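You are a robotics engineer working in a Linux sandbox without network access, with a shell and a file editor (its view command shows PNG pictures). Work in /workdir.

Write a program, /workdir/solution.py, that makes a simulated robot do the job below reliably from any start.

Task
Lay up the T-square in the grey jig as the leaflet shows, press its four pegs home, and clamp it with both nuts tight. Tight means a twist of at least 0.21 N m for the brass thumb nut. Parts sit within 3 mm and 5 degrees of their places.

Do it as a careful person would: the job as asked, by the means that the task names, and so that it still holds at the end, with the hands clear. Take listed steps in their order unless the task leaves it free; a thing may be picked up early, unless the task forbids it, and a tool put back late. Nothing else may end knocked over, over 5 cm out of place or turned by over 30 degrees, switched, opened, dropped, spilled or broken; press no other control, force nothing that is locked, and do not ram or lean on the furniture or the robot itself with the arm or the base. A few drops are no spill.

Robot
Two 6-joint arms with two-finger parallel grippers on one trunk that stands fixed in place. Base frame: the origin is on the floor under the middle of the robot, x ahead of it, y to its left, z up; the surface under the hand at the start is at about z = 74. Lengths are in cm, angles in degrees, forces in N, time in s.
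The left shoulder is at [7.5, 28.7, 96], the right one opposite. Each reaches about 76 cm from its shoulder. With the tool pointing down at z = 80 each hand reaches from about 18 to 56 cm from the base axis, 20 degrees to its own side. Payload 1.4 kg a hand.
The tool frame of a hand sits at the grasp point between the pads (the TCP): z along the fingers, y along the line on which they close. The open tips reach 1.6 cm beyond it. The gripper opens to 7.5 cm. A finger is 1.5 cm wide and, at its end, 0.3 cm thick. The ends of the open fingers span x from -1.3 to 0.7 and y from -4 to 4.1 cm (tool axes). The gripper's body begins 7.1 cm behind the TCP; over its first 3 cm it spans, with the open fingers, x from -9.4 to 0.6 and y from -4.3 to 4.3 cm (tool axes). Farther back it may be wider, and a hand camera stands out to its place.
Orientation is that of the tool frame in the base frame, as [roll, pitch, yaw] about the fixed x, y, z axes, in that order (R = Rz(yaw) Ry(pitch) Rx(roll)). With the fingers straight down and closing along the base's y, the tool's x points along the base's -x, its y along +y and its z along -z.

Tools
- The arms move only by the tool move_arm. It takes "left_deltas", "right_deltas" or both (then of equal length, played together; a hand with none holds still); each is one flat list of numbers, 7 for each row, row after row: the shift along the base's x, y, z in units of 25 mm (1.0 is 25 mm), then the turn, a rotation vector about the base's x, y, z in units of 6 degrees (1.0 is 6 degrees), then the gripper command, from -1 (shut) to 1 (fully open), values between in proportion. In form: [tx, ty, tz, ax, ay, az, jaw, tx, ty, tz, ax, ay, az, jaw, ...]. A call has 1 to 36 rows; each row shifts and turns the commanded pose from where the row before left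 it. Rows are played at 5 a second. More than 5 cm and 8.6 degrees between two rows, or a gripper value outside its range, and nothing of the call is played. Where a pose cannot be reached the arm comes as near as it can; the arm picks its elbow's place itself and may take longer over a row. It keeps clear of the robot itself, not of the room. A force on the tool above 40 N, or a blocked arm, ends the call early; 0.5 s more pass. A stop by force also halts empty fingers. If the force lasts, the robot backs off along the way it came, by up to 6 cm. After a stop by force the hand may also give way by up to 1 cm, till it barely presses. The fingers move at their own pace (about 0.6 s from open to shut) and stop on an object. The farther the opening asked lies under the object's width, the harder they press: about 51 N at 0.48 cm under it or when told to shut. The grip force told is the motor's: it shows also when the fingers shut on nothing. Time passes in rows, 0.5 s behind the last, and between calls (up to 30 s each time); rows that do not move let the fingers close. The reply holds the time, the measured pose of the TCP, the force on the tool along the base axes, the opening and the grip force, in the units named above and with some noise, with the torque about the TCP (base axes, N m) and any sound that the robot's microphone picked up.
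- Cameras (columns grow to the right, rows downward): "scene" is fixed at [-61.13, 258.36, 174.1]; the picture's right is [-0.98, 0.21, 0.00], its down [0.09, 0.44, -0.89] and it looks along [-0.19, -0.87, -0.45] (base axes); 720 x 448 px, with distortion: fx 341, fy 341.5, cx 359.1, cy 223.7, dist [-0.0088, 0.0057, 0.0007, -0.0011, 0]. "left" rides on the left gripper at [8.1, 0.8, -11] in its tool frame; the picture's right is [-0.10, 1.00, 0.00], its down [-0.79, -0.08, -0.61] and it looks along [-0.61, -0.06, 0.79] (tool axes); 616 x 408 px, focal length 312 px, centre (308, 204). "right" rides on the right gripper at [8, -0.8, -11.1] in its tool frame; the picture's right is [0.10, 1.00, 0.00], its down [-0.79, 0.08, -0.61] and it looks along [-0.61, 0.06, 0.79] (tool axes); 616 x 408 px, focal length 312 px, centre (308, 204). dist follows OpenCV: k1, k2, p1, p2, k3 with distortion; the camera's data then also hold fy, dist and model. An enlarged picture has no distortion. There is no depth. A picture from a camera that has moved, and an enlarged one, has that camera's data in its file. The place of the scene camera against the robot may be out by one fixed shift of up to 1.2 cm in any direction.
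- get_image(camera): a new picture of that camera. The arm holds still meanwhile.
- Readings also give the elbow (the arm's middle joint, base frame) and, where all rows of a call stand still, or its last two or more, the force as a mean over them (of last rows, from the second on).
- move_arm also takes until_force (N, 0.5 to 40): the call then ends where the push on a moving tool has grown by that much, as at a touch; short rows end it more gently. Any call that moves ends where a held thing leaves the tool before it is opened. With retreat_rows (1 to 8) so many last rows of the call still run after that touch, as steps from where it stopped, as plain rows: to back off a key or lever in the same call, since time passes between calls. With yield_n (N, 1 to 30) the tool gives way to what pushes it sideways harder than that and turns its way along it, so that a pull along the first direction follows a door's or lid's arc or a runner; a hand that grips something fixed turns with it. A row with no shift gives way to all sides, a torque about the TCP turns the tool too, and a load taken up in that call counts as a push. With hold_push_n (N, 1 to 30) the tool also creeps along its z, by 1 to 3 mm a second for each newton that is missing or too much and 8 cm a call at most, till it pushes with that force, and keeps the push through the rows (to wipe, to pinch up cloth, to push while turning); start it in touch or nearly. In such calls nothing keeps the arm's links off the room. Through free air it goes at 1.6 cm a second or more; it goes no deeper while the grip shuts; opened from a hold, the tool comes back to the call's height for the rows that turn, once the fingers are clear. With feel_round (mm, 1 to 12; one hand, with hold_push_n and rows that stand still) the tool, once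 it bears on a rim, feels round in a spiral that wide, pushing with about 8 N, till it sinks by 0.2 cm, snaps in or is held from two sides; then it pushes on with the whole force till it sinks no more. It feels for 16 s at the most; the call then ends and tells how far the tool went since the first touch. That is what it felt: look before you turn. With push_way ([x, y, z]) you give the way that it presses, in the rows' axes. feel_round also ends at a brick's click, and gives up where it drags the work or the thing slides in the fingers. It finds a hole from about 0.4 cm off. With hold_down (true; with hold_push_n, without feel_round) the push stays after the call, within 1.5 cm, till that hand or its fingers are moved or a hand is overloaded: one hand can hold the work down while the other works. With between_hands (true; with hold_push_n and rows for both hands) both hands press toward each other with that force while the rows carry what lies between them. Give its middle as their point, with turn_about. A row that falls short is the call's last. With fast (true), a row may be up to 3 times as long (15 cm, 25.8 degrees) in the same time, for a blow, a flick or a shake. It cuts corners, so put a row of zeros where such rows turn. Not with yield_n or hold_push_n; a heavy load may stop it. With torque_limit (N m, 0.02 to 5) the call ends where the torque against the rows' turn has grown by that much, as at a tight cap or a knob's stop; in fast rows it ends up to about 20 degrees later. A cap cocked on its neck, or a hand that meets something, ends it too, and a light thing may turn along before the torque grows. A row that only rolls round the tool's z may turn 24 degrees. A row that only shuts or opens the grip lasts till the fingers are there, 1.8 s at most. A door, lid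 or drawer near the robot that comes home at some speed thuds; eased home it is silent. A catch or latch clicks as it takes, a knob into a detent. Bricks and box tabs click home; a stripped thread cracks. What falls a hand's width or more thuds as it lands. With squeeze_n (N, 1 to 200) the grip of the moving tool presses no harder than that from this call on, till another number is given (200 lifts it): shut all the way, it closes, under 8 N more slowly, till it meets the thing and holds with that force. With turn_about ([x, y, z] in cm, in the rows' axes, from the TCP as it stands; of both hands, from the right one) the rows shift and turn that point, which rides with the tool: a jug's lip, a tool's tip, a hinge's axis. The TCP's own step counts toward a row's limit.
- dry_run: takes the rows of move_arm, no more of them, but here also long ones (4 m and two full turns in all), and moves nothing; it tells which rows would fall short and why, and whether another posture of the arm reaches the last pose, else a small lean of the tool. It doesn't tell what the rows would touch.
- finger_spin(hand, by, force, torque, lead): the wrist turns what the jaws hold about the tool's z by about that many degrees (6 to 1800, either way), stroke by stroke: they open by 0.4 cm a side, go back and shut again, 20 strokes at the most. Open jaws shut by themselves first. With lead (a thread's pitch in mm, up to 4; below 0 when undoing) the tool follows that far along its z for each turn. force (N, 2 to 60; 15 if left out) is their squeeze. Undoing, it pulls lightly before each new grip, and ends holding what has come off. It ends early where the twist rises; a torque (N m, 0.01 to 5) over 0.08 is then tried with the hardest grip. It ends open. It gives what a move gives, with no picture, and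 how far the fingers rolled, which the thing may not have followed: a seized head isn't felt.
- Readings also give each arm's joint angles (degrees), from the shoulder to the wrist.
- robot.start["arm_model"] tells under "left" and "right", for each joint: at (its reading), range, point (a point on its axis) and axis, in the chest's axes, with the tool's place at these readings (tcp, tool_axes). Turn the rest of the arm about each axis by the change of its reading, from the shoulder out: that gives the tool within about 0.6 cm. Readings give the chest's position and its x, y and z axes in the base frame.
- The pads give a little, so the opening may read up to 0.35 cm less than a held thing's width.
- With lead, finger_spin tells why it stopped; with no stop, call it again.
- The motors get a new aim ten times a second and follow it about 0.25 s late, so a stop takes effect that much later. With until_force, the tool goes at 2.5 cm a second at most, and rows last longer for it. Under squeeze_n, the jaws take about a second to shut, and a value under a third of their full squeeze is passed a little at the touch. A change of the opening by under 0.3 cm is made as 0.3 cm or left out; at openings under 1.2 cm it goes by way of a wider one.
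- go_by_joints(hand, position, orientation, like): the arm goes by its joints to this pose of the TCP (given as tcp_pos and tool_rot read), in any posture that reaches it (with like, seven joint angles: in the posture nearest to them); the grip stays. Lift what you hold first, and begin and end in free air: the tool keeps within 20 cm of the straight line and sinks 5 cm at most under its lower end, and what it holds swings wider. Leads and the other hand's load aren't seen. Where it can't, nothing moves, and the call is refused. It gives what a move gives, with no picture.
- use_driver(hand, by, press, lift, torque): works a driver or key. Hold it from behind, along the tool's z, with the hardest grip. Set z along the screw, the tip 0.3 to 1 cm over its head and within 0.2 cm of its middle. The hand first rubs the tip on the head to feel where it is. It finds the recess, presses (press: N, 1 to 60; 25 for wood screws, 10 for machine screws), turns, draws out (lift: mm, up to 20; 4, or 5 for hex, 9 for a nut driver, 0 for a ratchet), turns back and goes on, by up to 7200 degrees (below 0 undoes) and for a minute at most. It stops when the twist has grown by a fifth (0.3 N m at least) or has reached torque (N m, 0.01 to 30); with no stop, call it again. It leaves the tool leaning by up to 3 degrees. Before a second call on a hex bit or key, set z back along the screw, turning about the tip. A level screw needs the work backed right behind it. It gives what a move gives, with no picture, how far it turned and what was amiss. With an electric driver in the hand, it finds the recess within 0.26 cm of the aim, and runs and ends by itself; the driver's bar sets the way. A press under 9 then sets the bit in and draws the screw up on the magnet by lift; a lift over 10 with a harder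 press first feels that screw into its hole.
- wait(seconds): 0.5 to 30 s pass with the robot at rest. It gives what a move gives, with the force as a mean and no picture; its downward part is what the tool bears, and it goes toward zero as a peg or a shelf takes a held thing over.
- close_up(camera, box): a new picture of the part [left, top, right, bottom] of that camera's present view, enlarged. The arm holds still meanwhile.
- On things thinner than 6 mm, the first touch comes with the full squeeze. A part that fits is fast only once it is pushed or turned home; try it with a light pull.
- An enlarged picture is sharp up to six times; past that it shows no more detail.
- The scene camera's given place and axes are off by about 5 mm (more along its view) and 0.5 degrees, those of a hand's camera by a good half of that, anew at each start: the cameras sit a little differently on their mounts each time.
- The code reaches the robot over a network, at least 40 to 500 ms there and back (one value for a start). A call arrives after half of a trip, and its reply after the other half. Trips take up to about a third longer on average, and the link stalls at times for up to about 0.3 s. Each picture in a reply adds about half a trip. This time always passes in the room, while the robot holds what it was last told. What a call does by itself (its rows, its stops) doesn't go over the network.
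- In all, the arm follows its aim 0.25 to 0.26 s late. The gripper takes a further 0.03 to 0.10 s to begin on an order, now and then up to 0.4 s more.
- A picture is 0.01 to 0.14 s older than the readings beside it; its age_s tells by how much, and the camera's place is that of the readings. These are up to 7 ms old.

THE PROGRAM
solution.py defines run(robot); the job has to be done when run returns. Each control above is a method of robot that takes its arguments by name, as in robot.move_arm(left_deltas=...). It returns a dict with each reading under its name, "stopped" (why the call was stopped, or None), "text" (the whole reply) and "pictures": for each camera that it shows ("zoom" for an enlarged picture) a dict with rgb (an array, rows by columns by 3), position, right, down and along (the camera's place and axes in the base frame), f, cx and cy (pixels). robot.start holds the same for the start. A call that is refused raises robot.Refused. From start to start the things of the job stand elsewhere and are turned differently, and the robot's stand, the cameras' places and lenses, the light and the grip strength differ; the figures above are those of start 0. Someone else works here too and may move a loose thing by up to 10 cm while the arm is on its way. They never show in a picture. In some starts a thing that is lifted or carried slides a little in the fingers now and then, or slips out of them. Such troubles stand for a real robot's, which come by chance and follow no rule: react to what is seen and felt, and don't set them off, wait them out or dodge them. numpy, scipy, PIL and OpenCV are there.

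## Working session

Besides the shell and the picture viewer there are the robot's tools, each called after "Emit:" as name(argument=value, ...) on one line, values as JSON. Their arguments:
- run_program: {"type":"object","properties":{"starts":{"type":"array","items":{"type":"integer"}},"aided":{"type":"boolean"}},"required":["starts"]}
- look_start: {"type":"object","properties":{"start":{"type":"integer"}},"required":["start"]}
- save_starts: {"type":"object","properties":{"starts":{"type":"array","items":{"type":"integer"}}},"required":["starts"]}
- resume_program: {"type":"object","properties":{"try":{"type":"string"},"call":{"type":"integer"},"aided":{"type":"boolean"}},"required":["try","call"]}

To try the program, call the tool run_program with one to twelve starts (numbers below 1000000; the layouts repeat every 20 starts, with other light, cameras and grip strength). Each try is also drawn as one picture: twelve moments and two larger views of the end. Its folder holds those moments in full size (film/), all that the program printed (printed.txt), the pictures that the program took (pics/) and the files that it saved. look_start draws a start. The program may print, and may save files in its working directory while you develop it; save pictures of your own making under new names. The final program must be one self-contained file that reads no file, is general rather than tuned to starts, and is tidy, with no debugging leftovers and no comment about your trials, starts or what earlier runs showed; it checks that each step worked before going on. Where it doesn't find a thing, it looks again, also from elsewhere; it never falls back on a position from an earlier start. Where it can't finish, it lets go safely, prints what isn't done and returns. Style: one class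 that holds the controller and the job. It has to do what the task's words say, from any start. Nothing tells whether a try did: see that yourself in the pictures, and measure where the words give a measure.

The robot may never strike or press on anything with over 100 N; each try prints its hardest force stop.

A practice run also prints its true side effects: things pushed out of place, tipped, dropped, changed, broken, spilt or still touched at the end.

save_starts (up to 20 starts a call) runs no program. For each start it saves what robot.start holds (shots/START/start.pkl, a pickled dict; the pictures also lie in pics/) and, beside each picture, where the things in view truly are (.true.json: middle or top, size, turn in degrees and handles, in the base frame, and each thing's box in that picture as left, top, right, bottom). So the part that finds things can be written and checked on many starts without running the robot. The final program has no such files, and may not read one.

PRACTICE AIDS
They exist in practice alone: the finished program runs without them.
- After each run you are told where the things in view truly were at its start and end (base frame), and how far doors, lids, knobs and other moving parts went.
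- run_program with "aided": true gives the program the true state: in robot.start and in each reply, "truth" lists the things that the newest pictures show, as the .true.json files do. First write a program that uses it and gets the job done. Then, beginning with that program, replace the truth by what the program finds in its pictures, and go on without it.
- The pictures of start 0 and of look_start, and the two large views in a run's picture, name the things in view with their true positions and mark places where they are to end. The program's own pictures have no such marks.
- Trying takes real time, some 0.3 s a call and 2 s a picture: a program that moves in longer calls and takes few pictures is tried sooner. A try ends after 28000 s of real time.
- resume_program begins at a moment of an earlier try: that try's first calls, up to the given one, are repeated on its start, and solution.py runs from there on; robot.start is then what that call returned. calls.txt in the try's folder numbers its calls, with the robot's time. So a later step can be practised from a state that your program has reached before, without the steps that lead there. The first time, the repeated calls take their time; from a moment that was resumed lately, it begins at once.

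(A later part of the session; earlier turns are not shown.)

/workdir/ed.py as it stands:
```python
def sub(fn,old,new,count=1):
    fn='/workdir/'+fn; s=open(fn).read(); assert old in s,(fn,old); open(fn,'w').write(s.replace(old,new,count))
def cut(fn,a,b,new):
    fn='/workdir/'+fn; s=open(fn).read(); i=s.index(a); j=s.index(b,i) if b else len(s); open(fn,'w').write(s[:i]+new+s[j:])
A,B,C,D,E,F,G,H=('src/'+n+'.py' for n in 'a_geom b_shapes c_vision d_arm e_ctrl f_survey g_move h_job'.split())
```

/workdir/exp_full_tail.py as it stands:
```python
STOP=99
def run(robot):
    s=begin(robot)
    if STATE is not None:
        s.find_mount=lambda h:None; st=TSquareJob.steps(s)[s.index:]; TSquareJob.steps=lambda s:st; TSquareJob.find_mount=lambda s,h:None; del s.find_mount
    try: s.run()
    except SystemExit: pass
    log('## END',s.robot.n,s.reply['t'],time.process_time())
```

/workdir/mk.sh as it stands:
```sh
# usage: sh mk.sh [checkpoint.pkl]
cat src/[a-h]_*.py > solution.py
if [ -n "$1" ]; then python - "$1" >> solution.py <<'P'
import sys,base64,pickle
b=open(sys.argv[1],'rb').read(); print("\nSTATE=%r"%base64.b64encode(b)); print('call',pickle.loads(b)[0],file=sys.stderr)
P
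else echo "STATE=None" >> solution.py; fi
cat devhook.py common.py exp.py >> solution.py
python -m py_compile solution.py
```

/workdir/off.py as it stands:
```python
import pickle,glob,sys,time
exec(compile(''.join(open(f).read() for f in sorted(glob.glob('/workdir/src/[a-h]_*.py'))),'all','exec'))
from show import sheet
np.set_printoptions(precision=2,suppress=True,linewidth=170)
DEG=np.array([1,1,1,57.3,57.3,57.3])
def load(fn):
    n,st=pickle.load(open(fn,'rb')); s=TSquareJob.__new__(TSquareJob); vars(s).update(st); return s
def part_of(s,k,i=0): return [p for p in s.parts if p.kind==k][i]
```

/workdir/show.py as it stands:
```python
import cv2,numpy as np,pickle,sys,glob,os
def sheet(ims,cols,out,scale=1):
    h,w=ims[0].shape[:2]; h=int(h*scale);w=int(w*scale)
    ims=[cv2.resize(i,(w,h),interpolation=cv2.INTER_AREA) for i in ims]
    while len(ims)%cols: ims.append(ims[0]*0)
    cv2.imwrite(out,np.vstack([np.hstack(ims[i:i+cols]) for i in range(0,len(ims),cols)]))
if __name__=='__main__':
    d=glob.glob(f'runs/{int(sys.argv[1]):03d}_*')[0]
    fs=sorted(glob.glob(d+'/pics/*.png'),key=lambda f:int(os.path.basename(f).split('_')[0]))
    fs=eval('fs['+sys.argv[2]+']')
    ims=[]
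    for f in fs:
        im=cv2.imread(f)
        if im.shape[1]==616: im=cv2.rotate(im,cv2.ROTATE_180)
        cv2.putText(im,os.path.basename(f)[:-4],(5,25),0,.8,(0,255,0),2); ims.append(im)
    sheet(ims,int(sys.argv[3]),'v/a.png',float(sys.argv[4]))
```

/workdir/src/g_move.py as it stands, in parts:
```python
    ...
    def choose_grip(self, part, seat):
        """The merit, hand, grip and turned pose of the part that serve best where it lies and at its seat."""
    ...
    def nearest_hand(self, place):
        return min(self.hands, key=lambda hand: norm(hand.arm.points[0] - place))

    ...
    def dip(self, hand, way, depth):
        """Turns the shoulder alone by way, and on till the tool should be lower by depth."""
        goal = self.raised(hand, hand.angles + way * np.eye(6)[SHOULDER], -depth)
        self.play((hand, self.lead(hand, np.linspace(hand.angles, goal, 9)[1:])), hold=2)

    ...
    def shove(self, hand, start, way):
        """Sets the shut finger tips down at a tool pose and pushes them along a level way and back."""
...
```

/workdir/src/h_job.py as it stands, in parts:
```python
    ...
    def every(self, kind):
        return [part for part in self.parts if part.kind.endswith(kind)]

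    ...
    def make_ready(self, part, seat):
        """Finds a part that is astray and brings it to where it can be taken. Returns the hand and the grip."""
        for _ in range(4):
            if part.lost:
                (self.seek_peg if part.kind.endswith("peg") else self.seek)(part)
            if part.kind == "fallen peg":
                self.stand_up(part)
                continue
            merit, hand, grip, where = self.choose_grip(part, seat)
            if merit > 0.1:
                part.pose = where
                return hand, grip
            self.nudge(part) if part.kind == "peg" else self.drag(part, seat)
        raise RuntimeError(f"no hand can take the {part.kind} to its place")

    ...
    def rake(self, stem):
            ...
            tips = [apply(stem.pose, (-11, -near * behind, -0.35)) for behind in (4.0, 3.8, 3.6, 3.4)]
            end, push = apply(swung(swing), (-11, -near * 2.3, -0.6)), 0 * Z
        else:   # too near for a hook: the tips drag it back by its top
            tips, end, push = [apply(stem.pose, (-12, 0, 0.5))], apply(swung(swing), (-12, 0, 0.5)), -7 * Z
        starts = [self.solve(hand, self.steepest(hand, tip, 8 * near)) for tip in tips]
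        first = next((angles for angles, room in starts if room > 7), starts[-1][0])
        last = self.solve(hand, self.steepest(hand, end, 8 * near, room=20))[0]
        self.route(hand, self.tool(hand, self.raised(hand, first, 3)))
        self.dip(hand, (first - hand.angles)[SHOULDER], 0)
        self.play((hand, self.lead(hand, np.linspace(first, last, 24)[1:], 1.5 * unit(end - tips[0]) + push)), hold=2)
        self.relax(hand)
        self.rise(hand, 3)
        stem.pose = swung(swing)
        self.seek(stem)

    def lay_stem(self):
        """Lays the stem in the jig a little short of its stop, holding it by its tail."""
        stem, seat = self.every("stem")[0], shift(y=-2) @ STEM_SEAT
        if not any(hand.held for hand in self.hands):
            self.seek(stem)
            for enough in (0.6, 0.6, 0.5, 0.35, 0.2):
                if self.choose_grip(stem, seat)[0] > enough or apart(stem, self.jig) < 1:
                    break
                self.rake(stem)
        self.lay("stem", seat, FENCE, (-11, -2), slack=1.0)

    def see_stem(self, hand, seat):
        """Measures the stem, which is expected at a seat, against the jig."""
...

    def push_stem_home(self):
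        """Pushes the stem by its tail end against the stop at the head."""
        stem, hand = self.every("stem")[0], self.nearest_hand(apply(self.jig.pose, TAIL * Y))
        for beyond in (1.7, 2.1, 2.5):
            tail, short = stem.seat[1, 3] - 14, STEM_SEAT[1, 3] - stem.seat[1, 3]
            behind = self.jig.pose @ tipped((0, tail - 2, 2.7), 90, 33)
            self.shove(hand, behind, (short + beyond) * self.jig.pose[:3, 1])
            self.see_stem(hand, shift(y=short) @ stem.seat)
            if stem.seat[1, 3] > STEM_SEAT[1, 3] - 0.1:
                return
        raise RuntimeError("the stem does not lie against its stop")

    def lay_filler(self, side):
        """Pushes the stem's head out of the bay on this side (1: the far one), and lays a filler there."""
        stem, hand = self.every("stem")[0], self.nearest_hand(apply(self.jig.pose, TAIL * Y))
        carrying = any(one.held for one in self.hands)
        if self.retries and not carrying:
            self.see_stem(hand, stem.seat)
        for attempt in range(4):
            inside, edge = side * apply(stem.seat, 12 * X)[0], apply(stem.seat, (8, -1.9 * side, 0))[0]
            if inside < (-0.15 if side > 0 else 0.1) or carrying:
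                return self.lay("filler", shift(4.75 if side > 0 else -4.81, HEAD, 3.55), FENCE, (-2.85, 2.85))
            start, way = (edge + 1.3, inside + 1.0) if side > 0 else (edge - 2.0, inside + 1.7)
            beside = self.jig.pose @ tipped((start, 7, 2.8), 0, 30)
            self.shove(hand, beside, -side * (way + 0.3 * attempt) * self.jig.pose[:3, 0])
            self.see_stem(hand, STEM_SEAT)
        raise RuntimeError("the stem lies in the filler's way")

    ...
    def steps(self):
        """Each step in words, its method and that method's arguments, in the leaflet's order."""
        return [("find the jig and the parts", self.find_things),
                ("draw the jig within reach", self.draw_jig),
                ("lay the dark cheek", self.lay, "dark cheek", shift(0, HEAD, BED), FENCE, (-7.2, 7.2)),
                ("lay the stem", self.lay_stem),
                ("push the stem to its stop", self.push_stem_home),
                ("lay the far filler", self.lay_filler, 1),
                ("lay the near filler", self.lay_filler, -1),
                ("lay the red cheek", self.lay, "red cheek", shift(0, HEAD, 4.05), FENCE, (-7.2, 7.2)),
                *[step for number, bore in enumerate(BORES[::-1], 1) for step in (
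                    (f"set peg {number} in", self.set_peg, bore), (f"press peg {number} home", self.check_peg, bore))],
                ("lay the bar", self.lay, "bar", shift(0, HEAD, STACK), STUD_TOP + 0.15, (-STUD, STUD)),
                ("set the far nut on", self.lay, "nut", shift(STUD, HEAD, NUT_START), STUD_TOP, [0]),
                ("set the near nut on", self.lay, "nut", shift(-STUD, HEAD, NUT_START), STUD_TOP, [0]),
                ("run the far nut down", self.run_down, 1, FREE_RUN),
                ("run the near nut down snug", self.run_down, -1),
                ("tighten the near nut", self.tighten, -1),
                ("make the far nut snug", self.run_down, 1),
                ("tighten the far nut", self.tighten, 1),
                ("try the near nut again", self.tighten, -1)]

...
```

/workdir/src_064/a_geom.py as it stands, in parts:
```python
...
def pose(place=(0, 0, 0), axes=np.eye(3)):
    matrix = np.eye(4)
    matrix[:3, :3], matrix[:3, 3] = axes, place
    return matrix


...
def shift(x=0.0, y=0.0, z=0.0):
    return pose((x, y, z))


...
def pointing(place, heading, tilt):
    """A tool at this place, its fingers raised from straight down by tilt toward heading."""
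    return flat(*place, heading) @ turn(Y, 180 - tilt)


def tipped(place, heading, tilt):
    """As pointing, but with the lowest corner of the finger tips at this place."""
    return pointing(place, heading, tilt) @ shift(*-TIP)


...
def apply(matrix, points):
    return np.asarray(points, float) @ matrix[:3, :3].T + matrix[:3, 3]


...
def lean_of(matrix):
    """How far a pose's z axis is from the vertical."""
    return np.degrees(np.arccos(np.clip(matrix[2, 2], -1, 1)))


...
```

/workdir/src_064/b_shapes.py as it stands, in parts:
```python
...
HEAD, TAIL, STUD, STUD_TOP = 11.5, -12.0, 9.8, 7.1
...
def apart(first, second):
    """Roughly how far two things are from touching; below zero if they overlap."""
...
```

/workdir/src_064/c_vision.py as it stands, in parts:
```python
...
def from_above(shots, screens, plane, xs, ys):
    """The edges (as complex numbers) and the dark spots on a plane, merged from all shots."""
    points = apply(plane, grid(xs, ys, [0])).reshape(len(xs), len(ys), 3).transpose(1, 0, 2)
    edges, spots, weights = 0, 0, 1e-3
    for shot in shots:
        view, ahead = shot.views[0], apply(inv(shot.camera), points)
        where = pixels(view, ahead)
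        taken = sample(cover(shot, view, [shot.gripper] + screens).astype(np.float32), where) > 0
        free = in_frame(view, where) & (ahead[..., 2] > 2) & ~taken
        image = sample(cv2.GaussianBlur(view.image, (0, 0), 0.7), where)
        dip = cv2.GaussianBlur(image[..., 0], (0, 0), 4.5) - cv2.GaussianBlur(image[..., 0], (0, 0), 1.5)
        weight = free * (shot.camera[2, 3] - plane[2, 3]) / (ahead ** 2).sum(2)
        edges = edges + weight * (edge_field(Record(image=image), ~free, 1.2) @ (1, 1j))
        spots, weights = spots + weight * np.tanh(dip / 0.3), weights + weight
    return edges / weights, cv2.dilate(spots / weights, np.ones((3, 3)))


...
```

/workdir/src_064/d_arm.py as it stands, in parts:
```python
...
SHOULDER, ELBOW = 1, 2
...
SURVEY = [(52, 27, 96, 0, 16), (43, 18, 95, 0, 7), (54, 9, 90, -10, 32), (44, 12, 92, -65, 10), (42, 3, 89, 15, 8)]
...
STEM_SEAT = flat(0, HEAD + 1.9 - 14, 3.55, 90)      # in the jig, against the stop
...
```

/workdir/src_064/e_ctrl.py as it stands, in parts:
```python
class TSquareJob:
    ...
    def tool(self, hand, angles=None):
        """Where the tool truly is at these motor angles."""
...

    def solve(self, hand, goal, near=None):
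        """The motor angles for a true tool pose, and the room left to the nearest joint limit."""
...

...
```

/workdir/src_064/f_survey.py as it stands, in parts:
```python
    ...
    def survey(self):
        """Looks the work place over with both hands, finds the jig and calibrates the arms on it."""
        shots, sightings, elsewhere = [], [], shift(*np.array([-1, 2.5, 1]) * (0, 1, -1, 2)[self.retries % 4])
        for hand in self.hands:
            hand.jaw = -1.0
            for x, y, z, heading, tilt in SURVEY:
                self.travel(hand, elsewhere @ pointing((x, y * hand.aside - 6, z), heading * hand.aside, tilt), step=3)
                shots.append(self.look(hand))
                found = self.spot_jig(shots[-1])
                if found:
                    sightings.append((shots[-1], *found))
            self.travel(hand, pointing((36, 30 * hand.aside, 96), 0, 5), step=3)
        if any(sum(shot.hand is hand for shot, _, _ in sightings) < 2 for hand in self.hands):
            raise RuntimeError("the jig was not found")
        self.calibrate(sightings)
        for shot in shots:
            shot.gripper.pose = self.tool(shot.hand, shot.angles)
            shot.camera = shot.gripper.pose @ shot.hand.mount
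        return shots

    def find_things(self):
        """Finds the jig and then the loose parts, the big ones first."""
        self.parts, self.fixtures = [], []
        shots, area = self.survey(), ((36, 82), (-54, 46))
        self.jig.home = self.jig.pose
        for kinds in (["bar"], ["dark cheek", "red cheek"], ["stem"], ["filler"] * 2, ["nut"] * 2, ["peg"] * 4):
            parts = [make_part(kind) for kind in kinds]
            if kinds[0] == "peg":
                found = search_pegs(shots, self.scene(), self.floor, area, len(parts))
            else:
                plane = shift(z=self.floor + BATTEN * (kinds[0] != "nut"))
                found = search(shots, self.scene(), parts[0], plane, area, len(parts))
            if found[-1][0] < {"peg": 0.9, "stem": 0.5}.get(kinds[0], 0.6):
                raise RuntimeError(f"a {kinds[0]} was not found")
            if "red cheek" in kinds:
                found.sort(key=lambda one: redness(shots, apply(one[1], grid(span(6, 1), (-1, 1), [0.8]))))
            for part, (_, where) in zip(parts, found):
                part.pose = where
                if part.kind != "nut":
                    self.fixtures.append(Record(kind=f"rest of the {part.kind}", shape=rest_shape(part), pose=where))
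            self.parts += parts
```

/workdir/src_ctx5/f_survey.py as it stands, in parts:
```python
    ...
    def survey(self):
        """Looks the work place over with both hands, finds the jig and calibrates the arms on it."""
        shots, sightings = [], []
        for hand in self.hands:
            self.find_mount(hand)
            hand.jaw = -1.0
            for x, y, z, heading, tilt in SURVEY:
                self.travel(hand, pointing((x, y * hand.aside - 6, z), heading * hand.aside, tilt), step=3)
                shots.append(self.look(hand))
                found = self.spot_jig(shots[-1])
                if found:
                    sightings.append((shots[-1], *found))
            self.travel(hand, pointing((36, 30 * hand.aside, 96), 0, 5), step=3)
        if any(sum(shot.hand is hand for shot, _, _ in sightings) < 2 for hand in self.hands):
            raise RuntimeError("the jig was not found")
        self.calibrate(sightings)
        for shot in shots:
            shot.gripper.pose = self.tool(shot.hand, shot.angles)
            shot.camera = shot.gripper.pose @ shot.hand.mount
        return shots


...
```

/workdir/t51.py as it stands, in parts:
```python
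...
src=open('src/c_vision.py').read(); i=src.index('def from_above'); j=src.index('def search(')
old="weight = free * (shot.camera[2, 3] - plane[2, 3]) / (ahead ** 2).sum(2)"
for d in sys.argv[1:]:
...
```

```bash
cd /workdir; cp -r src src_065; python - <<'P'
from ed import *
sub(F,'''        shots, sightings, elsewhere = [], [], shift(*np.array([-1, 2.5, 1]) * (0, 1, -1, 2)[self.retries % 4])
        for hand in self.hands:
            hand.jaw = -1.0
''','''        shots, sightings = [], []
        for hand in self.hands:
            hand.jaw, elsewhere = -1.0, shift(*self.retries % 4 * np.array([0.7, 2 * hand.aside, 0]))
''')
sub(F,'["filler"] * 2, ["nut"] * 2','["nut"] * 2, ["filler"] * 2')
sub(F,'Finds the jig and then the loose parts, the big ones first.','Finds the jig and then the loose parts, the plainest ones first.')
sub(C,'edges, spots, weights = 0, 0, 1e-3','edges, spots, weights = 0, 0, 4e-5')
sub(C,'weight = free * (shot.camera[2, 3] - plane[2, 3]) / (ahead ** 2).sum(2)','weight = free * ((shot.camera[2, 3] - plane[2, 3]) / (ahead ** 2).sum(2)) ** 2')
sub(H,'''        self.dip(hand, (first - hand.angles)[SHOULDER], 0)
''','''        for _ in range(4):
            height = (self.tool(hand) - self.tool(hand, first))[2, 3]
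            if height > 0.25:
                self.dip(hand, 0, height)
''')
sub(H,'''                if self.choose_grip(stem, seat)[0] > enough or apart(stem, self.jig) < 1:
''','''                if self.choose_grip(stem, seat)[0] > enough and lean_of(stem.pose) < 12 or apart(stem, self.jig) < 1:
''')
cut(H,'    def push_stem_home','    def lay_filler','''    def push_stem_home(self):
        """Pushes the stem by its tail end against the stop at the head, unless it lies there."""
        stem, hand = self.every("stem")[0], self.nearest_hand(apply(self.jig.pose, TAIL * Y))
        if self.retries:
            self.see_stem(hand, stem.seat)
        for beyond in (1.7, 2.1, 2.5):
            tail, short = stem.seat[1, 3] - 14, STEM_SEAT[1, 3] - stem.seat[1, 3]
            if short > 0.04:
                behind = self.jig.pose @ tipped((0, tail - 2, 2.7), 90, 33)
                self.shove(hand, behind, (short + beyond) * self.jig.pose[:3, 1])
                self.see_stem(hand, shift(y=short) @ stem.seat)
        if stem.seat[1, 3] < STEM_SEAT[1, 3] - 0.1:
            raise RuntimeError("the stem does not lie against its stop")

''')
sub(H,'''                ("lay the red cheek",''','''                ("see that the stem is still at its stop", self.push_stem_home),
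                ("lay the red cheek",''')
P
cat > t52.py <<'P'
from off import *
for d,ck in (('runs/065_start235','00'),('runs/065_start235','01'),('runs/065_start242','01')):
    s=load(f'{d}/ck_{ck}.pkl')
    for k in range(4):
        print(d[-3:],ck,k,*[np.round([s.solve(h,shift(*k % 4 * np.array([0.7, 2 * h.aside, 0]))@pointing((x,y*h.aside-6,z),hd*h.aside,t))[1] for x,y,z,hd,t in SURVEY]) for h in s.hands])
P
python t52.py; awk 'length>120' src/*.py | wc -l; grep "checkpoint" runs/065_start236/log.txt | head -9;  grep "checkpoint 03" runs/065_start233/log.txt runs/062_start204/log.txt runs/064_start230/log.txt runs/063_start213/log.txt
```

```text
235 00 0 [17. 14. 41. 18.  8.] [19. 19. 55. 25. 27.]
235 00 1 [16. 14. 43. 19. 12.] [17. 19. 55. 24. 27.]
235 00 2 [15. 14. 45. 19. 14.] [14. 18. 55. 23. 28.]
235 00 3 [13. 14. 46. 19. 16.] [ 9. 17. 55. 23. 28.]
235 01 0 [17. 14. 41. 19.  9.] [16. 17. 53. 22. 24.]
235 01 1 [16. 15. 43. 19. 13.] [14. 16. 53. 21. 25.]
235 01 2 [15. 15. 45. 20. 15.] [11. 15. 52. 21. 25.]
235 01 3 [14. 15. 46. 20. 17.] [ 6. 15. 52. 20. 25.]
242 01 0 [14. 12. 42. 16.  7.] [19. 19. 56. 25. 27.]
242 01 1 [13. 12. 44. 16. 10.] [17. 19. 56. 24. 28.]
242 01 2 [12. 12. 45. 17. 12.] [14. 18. 55. 23. 28.]
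242 01 3 [11. 12. 46. 17. 14.] [10. 18. 55. 23. 28.]
0
== checkpoint 00 call 4 t 0.0
== checkpoint 01 call 26 t 46.0
== checkpoint 02 call 41 t 77.7
== checkpoint 03 call 92 t 140.0
== checkpoint 04 call 156 t 255.8
== checkpoint 05 call 166 t 274.0
== checkpoint 06 call 219 t 343.3
== checkpoint 07 call 276 t 422.8
== checkpoint 08 call 323 t 485.1
runs/065_start233/log.txt:== checkpoint 03 call 81 t 116.0
runs/062_start204/log.txt:== checkpoint 03 call 79 t 113.8
runs/064_start230/log.txt:== checkpoint 03 call 150 t 193.3
runs/063_start213/log.txt:== checkpoint 03 call 84 t 128.9
```

```bash
cd /workdir; cat logs.py exp_full_tail.py | sed 's/^STOP=99/STOP=7/' > exp.py; sh mk.sh runs/065_start233/ck_03.pkl
```

```text
call 81
```

Emit:
resume_program(try="065_start233", call=81)

```text
start 233: the program ran to its end; ended at 386 s after 191 calls; force stops 0; side effects: ts jig was pushed out of place; picture: runs/066_start233/film.png
truly, at the start (base frame, cm): dark head cheek middle [54.5, 24.0, 76.3], turned -90.0 degrees; long stem middle [70.9, -6.5, 76.0], turned -90.0 degrees; red head cheek middle [54.5, 32.0, 76.1], turned -90.0 degrees; clamping bar middle [57.5, 16.2, 76.4], turned -90.0 degrees; filler block middle [67.5, -29.0, 76.0], turned -90.0 degrees; filler block middle [67.5, -37.0, 76.0], turned -90.0 degrees; brass thumb nut middle [49.5, -29.0, 75.6], turned -90.0 degrees; brass thumb nut middle [49.5, -37.0, 75.6], turned -90.0 degrees; birch peg middle [58.0, -36.5, 76.3], turned -90.0 degrees; birch peg middle [58.0, -41.0, 76.3], turned -90.0 degrees; squaring jig middle [54.3, -6.5, 78.4], turned -90.0 degrees; square board middle [58.5, -5.0, 74.9], turned -90.0 degrees
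truly, at the end (base frame, cm): dark head cheek middle [47.5, 5.2, 78.0], turned -99.0 degrees; long stem middle [45.6, -6.8, 78.7], turned -99.0 degrees; red head cheek middle [54.5, 32.0, 76.1], turned -90.0 degrees; clamping bar middle [57.5, 16.2, 76.4], turned -90.0 degrees; filler block middle [52.2, 4.3, 78.7], turned -99.0 degrees; filler block middle [42.8, 5.9, 78.7], turned -100.0 degrees; brass thumb nut middle [49.5, -29.0, 75.6], turned -90.0 degrees; brass thumb nut middle [49.5, -37.0, 75.6], turned -90.0 degrees; birch peg middle [58.0, -27.5, 76.3], turned -90.0 degrees; birch peg middle [58.0, -36.5, 76.3], turned -90.0 degrees; birch peg middle [58.0, -41.0, 76.3], turned -90.0 degrees; squaring jig middle [45.6, -6.2, 78.4], turned -99.0 degrees; square board middle [58.5, -5.0, 74.9], turned -90.0 degrees; square leaflet middle [86.5, -5.0, 87.3], turned -90.0 degrees
```

```bash
cd /workdir; grep -v "^   see\|search" runs/066_start233/log.txt | cut -c1-150 | head -60; cat logs.py exp_full_tail.py | sed 's/^STOP=99/STOP=14/' > exp.py; sh mk.sh runs/065_start236/ck_07.pkl
```

```text
== checkpoint 03 call 81 t 116.2
## STEP 3 lay the stem cpu 0 real 05:36:32 rss 97
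   lying 86 stem 0.53 [71.63 -3.29 76.07] 92.8 [ 0.74 -0.55]
  seek stem [70.95 -3.45 75.8 ] 92.1 -> [71.63 -3.29 76.07] 92.8 0.9
  grip stem -9.0 left [-13.     0.     0.05] 2 at [71.63 -3.29 76.07] 93
    play 87 [ 76.35 -14.    78.32] [11.17 84.2  26.3  15.49 94.4   0.88] [ 0.5 -0.4 -0.4]
    play 89 [ 75.76 -14.09  75.73] [11.19 86.97 25.09 15.9  94.31  0.8 ] [-1.3 -0.9  2.3]
    play 90 [ 64.65 -13.04  75.32] [14.31 73.05 40.9  38.22 94.41  5.12] [ 1.8 -0.9  1.6]
    play 91 [ 64.7  -13.07  75.34] [14.29 73.22 40.53 38.43 94.51  5.11] [0.1 0.2 0.7]
    play 92 [ 64.69 -13.17  78.31] [14.22 71.77 36.53 44.16 94.52  5.08] [-0.4  0.4 -0.4]
   lying 95 stem 0.62 [68.95 -2.02 75.67] 58.6 [ 0.15 -3.11]
  seek stem [67.32 -2.33 75.82] 62.3 -> [68.95 -2.02 75.67] 58.6 3.1
  rake calls 86-95 28s
  grip stem 0.92 right [-13.     0.     0.05] 38 at [68.95 -2.02 75.67] 59
  grip stem 0.92 right [-13.     0.     0.05] 38 at [68.95 -2.02 75.67] 59
  pick calls 95-106 24s
  line_up calls 108-131 28s 1.5668340549746838
  off_seat stem [0.08 0.08] [ 0.01  0.09  0.08  0.6  -0.03  0.29]
  off_seat stem [ 0.08 -0.03] [ 0.03  0.08 -0.02 -0.   -0.01  0.31]
  IN stem [-0.08 -2.57  3.55] 90.31 [-0.15  9.43  3.55]
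== checkpoint 04 call 142 t 215.2
## STEP 4 push the stem to its stop cpu 26 real 05:38:54 rss 310
  IN stem [-0.08 -0.6   3.55] 90.31 [-0.15 11.4   3.55]
  IN stem [-0.17 -0.57  3.55] 90.71 [-0.32 11.43  3.55]
== checkpoint 05 call 152 t 232.3
## STEP 5 lay the far filler cpu 26 real 05:39:08 rss 310
  grip filler 0.61 right [-0.9   0.    0.04] 38 at [ 68.7 -26.1  75.8] 0
  pick calls 152-163 16s
  line_up calls 165-213 67s 1.0776753039988882
  off_seat filler [0.16 0.02] [-0.16 -0.01  0.01  0.53 -0.2   0.19]
  off_seat filler [ 0.21 -0.01] [-0.2  -0.03 -0.01 -0.    0.02  0.16]
  IN filler [ 4.55 11.47  3.55] 0.16 
== checkpoint 06 call 224 t 325.1
## STEP 6 lay the near filler cpu 33 real 05:41:02 rss 310
  IN stem [ 0.   -0.6   3.55] 90.0 [ 0.   11.4   3.55]
  IN stem [ 0.04 -0.56  3.55] 89.83 [ 0.08 11.44  3.55]
  grip filler 0.67 right [-0.2   0.    0.04] 38 at [ 69.  -34.2  75.8] 5
  pick calls 234-248 22s
  line_up calls 250-261 14s 1.2324824340042575
  off_seat filler [0.08 0.2 ] [ 0.08  0.01  0.16 -0.52 -0.68 -0.36]
  off_seat filler [ 0.05 -0.01] [ 0.03  0.02 -0.01 -0.   -0.   -0.32]
  IN filler [-4.78 11.52  3.55] -0.32 
== checkpoint 07 call 272 t 385.9
## STEP 7 see that the stem is still at its stop cpu 39 real 05:42:20 rss 310
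## END 272 385.9 38.767836643call 276
```

Emit:
resume_program(try="065_start236", call=276)

```text
start 236: the program ran to its end; ended at 722 s after 214 calls; force stops 0; side effects: ts jig was pushed out of place; picture: runs/067_start236/film.png
truly, at the start (base frame, cm): dark head cheek middle [54.5, 24.0, 76.3], turned -90.0 degrees; long stem middle [70.9, -6.5, 76.0], turned -90.0 degrees; red head cheek middle [54.5, 32.0, 76.1], turned -90.0 degrees; clamping bar middle [57.5, 16.2, 76.4], turned -90.0 degrees; filler block middle [67.5, -29.0, 76.0], turned -90.0 degrees; filler block middle [67.5, -37.0, 76.0], turned -90.0 degrees; brass thumb nut middle [49.5, -29.0, 75.6], turned -90.0 degrees; brass thumb nut middle [49.5, -37.0, 75.6], turned -90.0 degrees; birch peg middle [58.0, -27.5, 76.3], turned -90.0 degrees; birch peg middle [58.0, -32.0, 76.3], turned -90.0 degrees; birch peg middle [58.0, -36.5, 76.3], turned -90.0 degrees; birch peg middle [58.0, -41.0, 76.3], turned -90.0 degrees; squaring jig middle [54.3, -6.5, 78.4], turned -90.0 degrees; square board middle [58.5, -5.0, 74.9], turned -90.0 degrees
truly, at the end (base frame, cm): dark head cheek middle [47.7, 4.7, 78.0], turned -99.0 degrees; long stem middle [45.8, -7.2, 78.7], turned -99.0 degrees; red head cheek middle [47.7, 4.7, 79.2], turned -99.0 degrees; clamping bar middle [57.5, 16.2, 76.4], turned -90.0 degrees; filler block middle [52.4, 4.0, 78.7], turned -99.0 degrees; filler block middle [42.9, 5.4, 78.7], turned -99.0 degrees; brass thumb nut middle [49.5, -29.0, 75.6], turned -90.0 degrees; brass thumb nut middle [49.5, -37.0, 75.6], turned -90.0 degrees; birch peg middle [52.4, 4.0, 79.2], turned -56.0 degrees; birch peg middle [48.7, 4.6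, 79.2], turned -57.0 degrees; birch peg middle [46.6, 4.9, 79.2], turned -55.0 degrees; squaring jig middle [45.9, -6.6, 78.4], turned -99.0 degrees; square board middle [58.5, -5.0, 74.9], turned -90.0 degrees; square leaflet middle [86.5, -5.0, 87.3], turned -90.0 degrees
```

```bash
cd /workdir; grep -v "search" runs/067_start236/log.txt | cut -c1-150 | head -12;  grep "drive\|height\|MISHAP\|IN " runs/067_start236/log.txt; grep -h "IN filler" runs/06[2-5]*/log.txt | awk '{print $3,$4}' | tr -d '[' | awk '{printf "%.1f\n",$1}' | sort -n | uniq -c
```

```text
== checkpoint 07 call 276 t 423.4
## STEP 7 see that the stem is still at its stop cpu 1 real 05:49:16 rss 97
  IN stem [ 0.05 -0.6   3.55] 89.9 [ 0.07 11.4   3.55]
   see [286] r jig 0.79/7 [-0.05  0.18 -0.16 -0.23  0.12  0.21]
   see [286] r stem 0.90/3 [ 0.04  0.02 -0.01  0.    0.   -0.03]
  IN stem [ 0.03 -0.56  3.55] 89.87 [ 0.06 11.44  3.55]
== checkpoint 08 call 286 t 444.4
## STEP 8 lay the red cheek cpu 2 real 05:49:37 rss 145
  grip red cheek 0.75 left [-3.8   0.    0.04] 2 at [54.15 30.6  75.8 ] 0
   see [292] l red cheek 0.87/3 [ 0.2   0.68 -0.11  0.09  0.32 -1.02]
   see [295] l red cheek 0.84/7 [-0.05 -0.04 -0.07  0.13  0.1  -0.08]
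  pick calls 288-298 13s
  IN stem [ 0.05 -0.6   3.55] 89.9 [ 0.07 11.4   3.55]
  IN stem [ 0.03 -0.56  3.55] 89.87 [ 0.06 11.44  3.55]
  IN red cheek [ 0.01 11.52  4.05] 0.11 
  IN peg [ 4.76 11.52  2.85] 45.0 
  drive calls 385-391 8s
  height peg 0.05 2.85 snap
  IN peg [ 1.06 11.52  2.85] 45.0 
  drive calls 442-449 10s
  height peg 0.02 2.85 snap
  IN peg [-1.04 11.51  2.85] 30.0 
  drive calls 482-488 8s
  height peg 0.04 2.85 snap
     42 -4.8
      1 -4.7
      1 4.5
      7 4.6
     16 4.7
     19 4.8
```

```bash
cd /workdir; cat src/[a-h]_*.py > final_candidate.py; cp exp_full.py exp.py; sh mk.sh; echo ok
```

```text
ok
```

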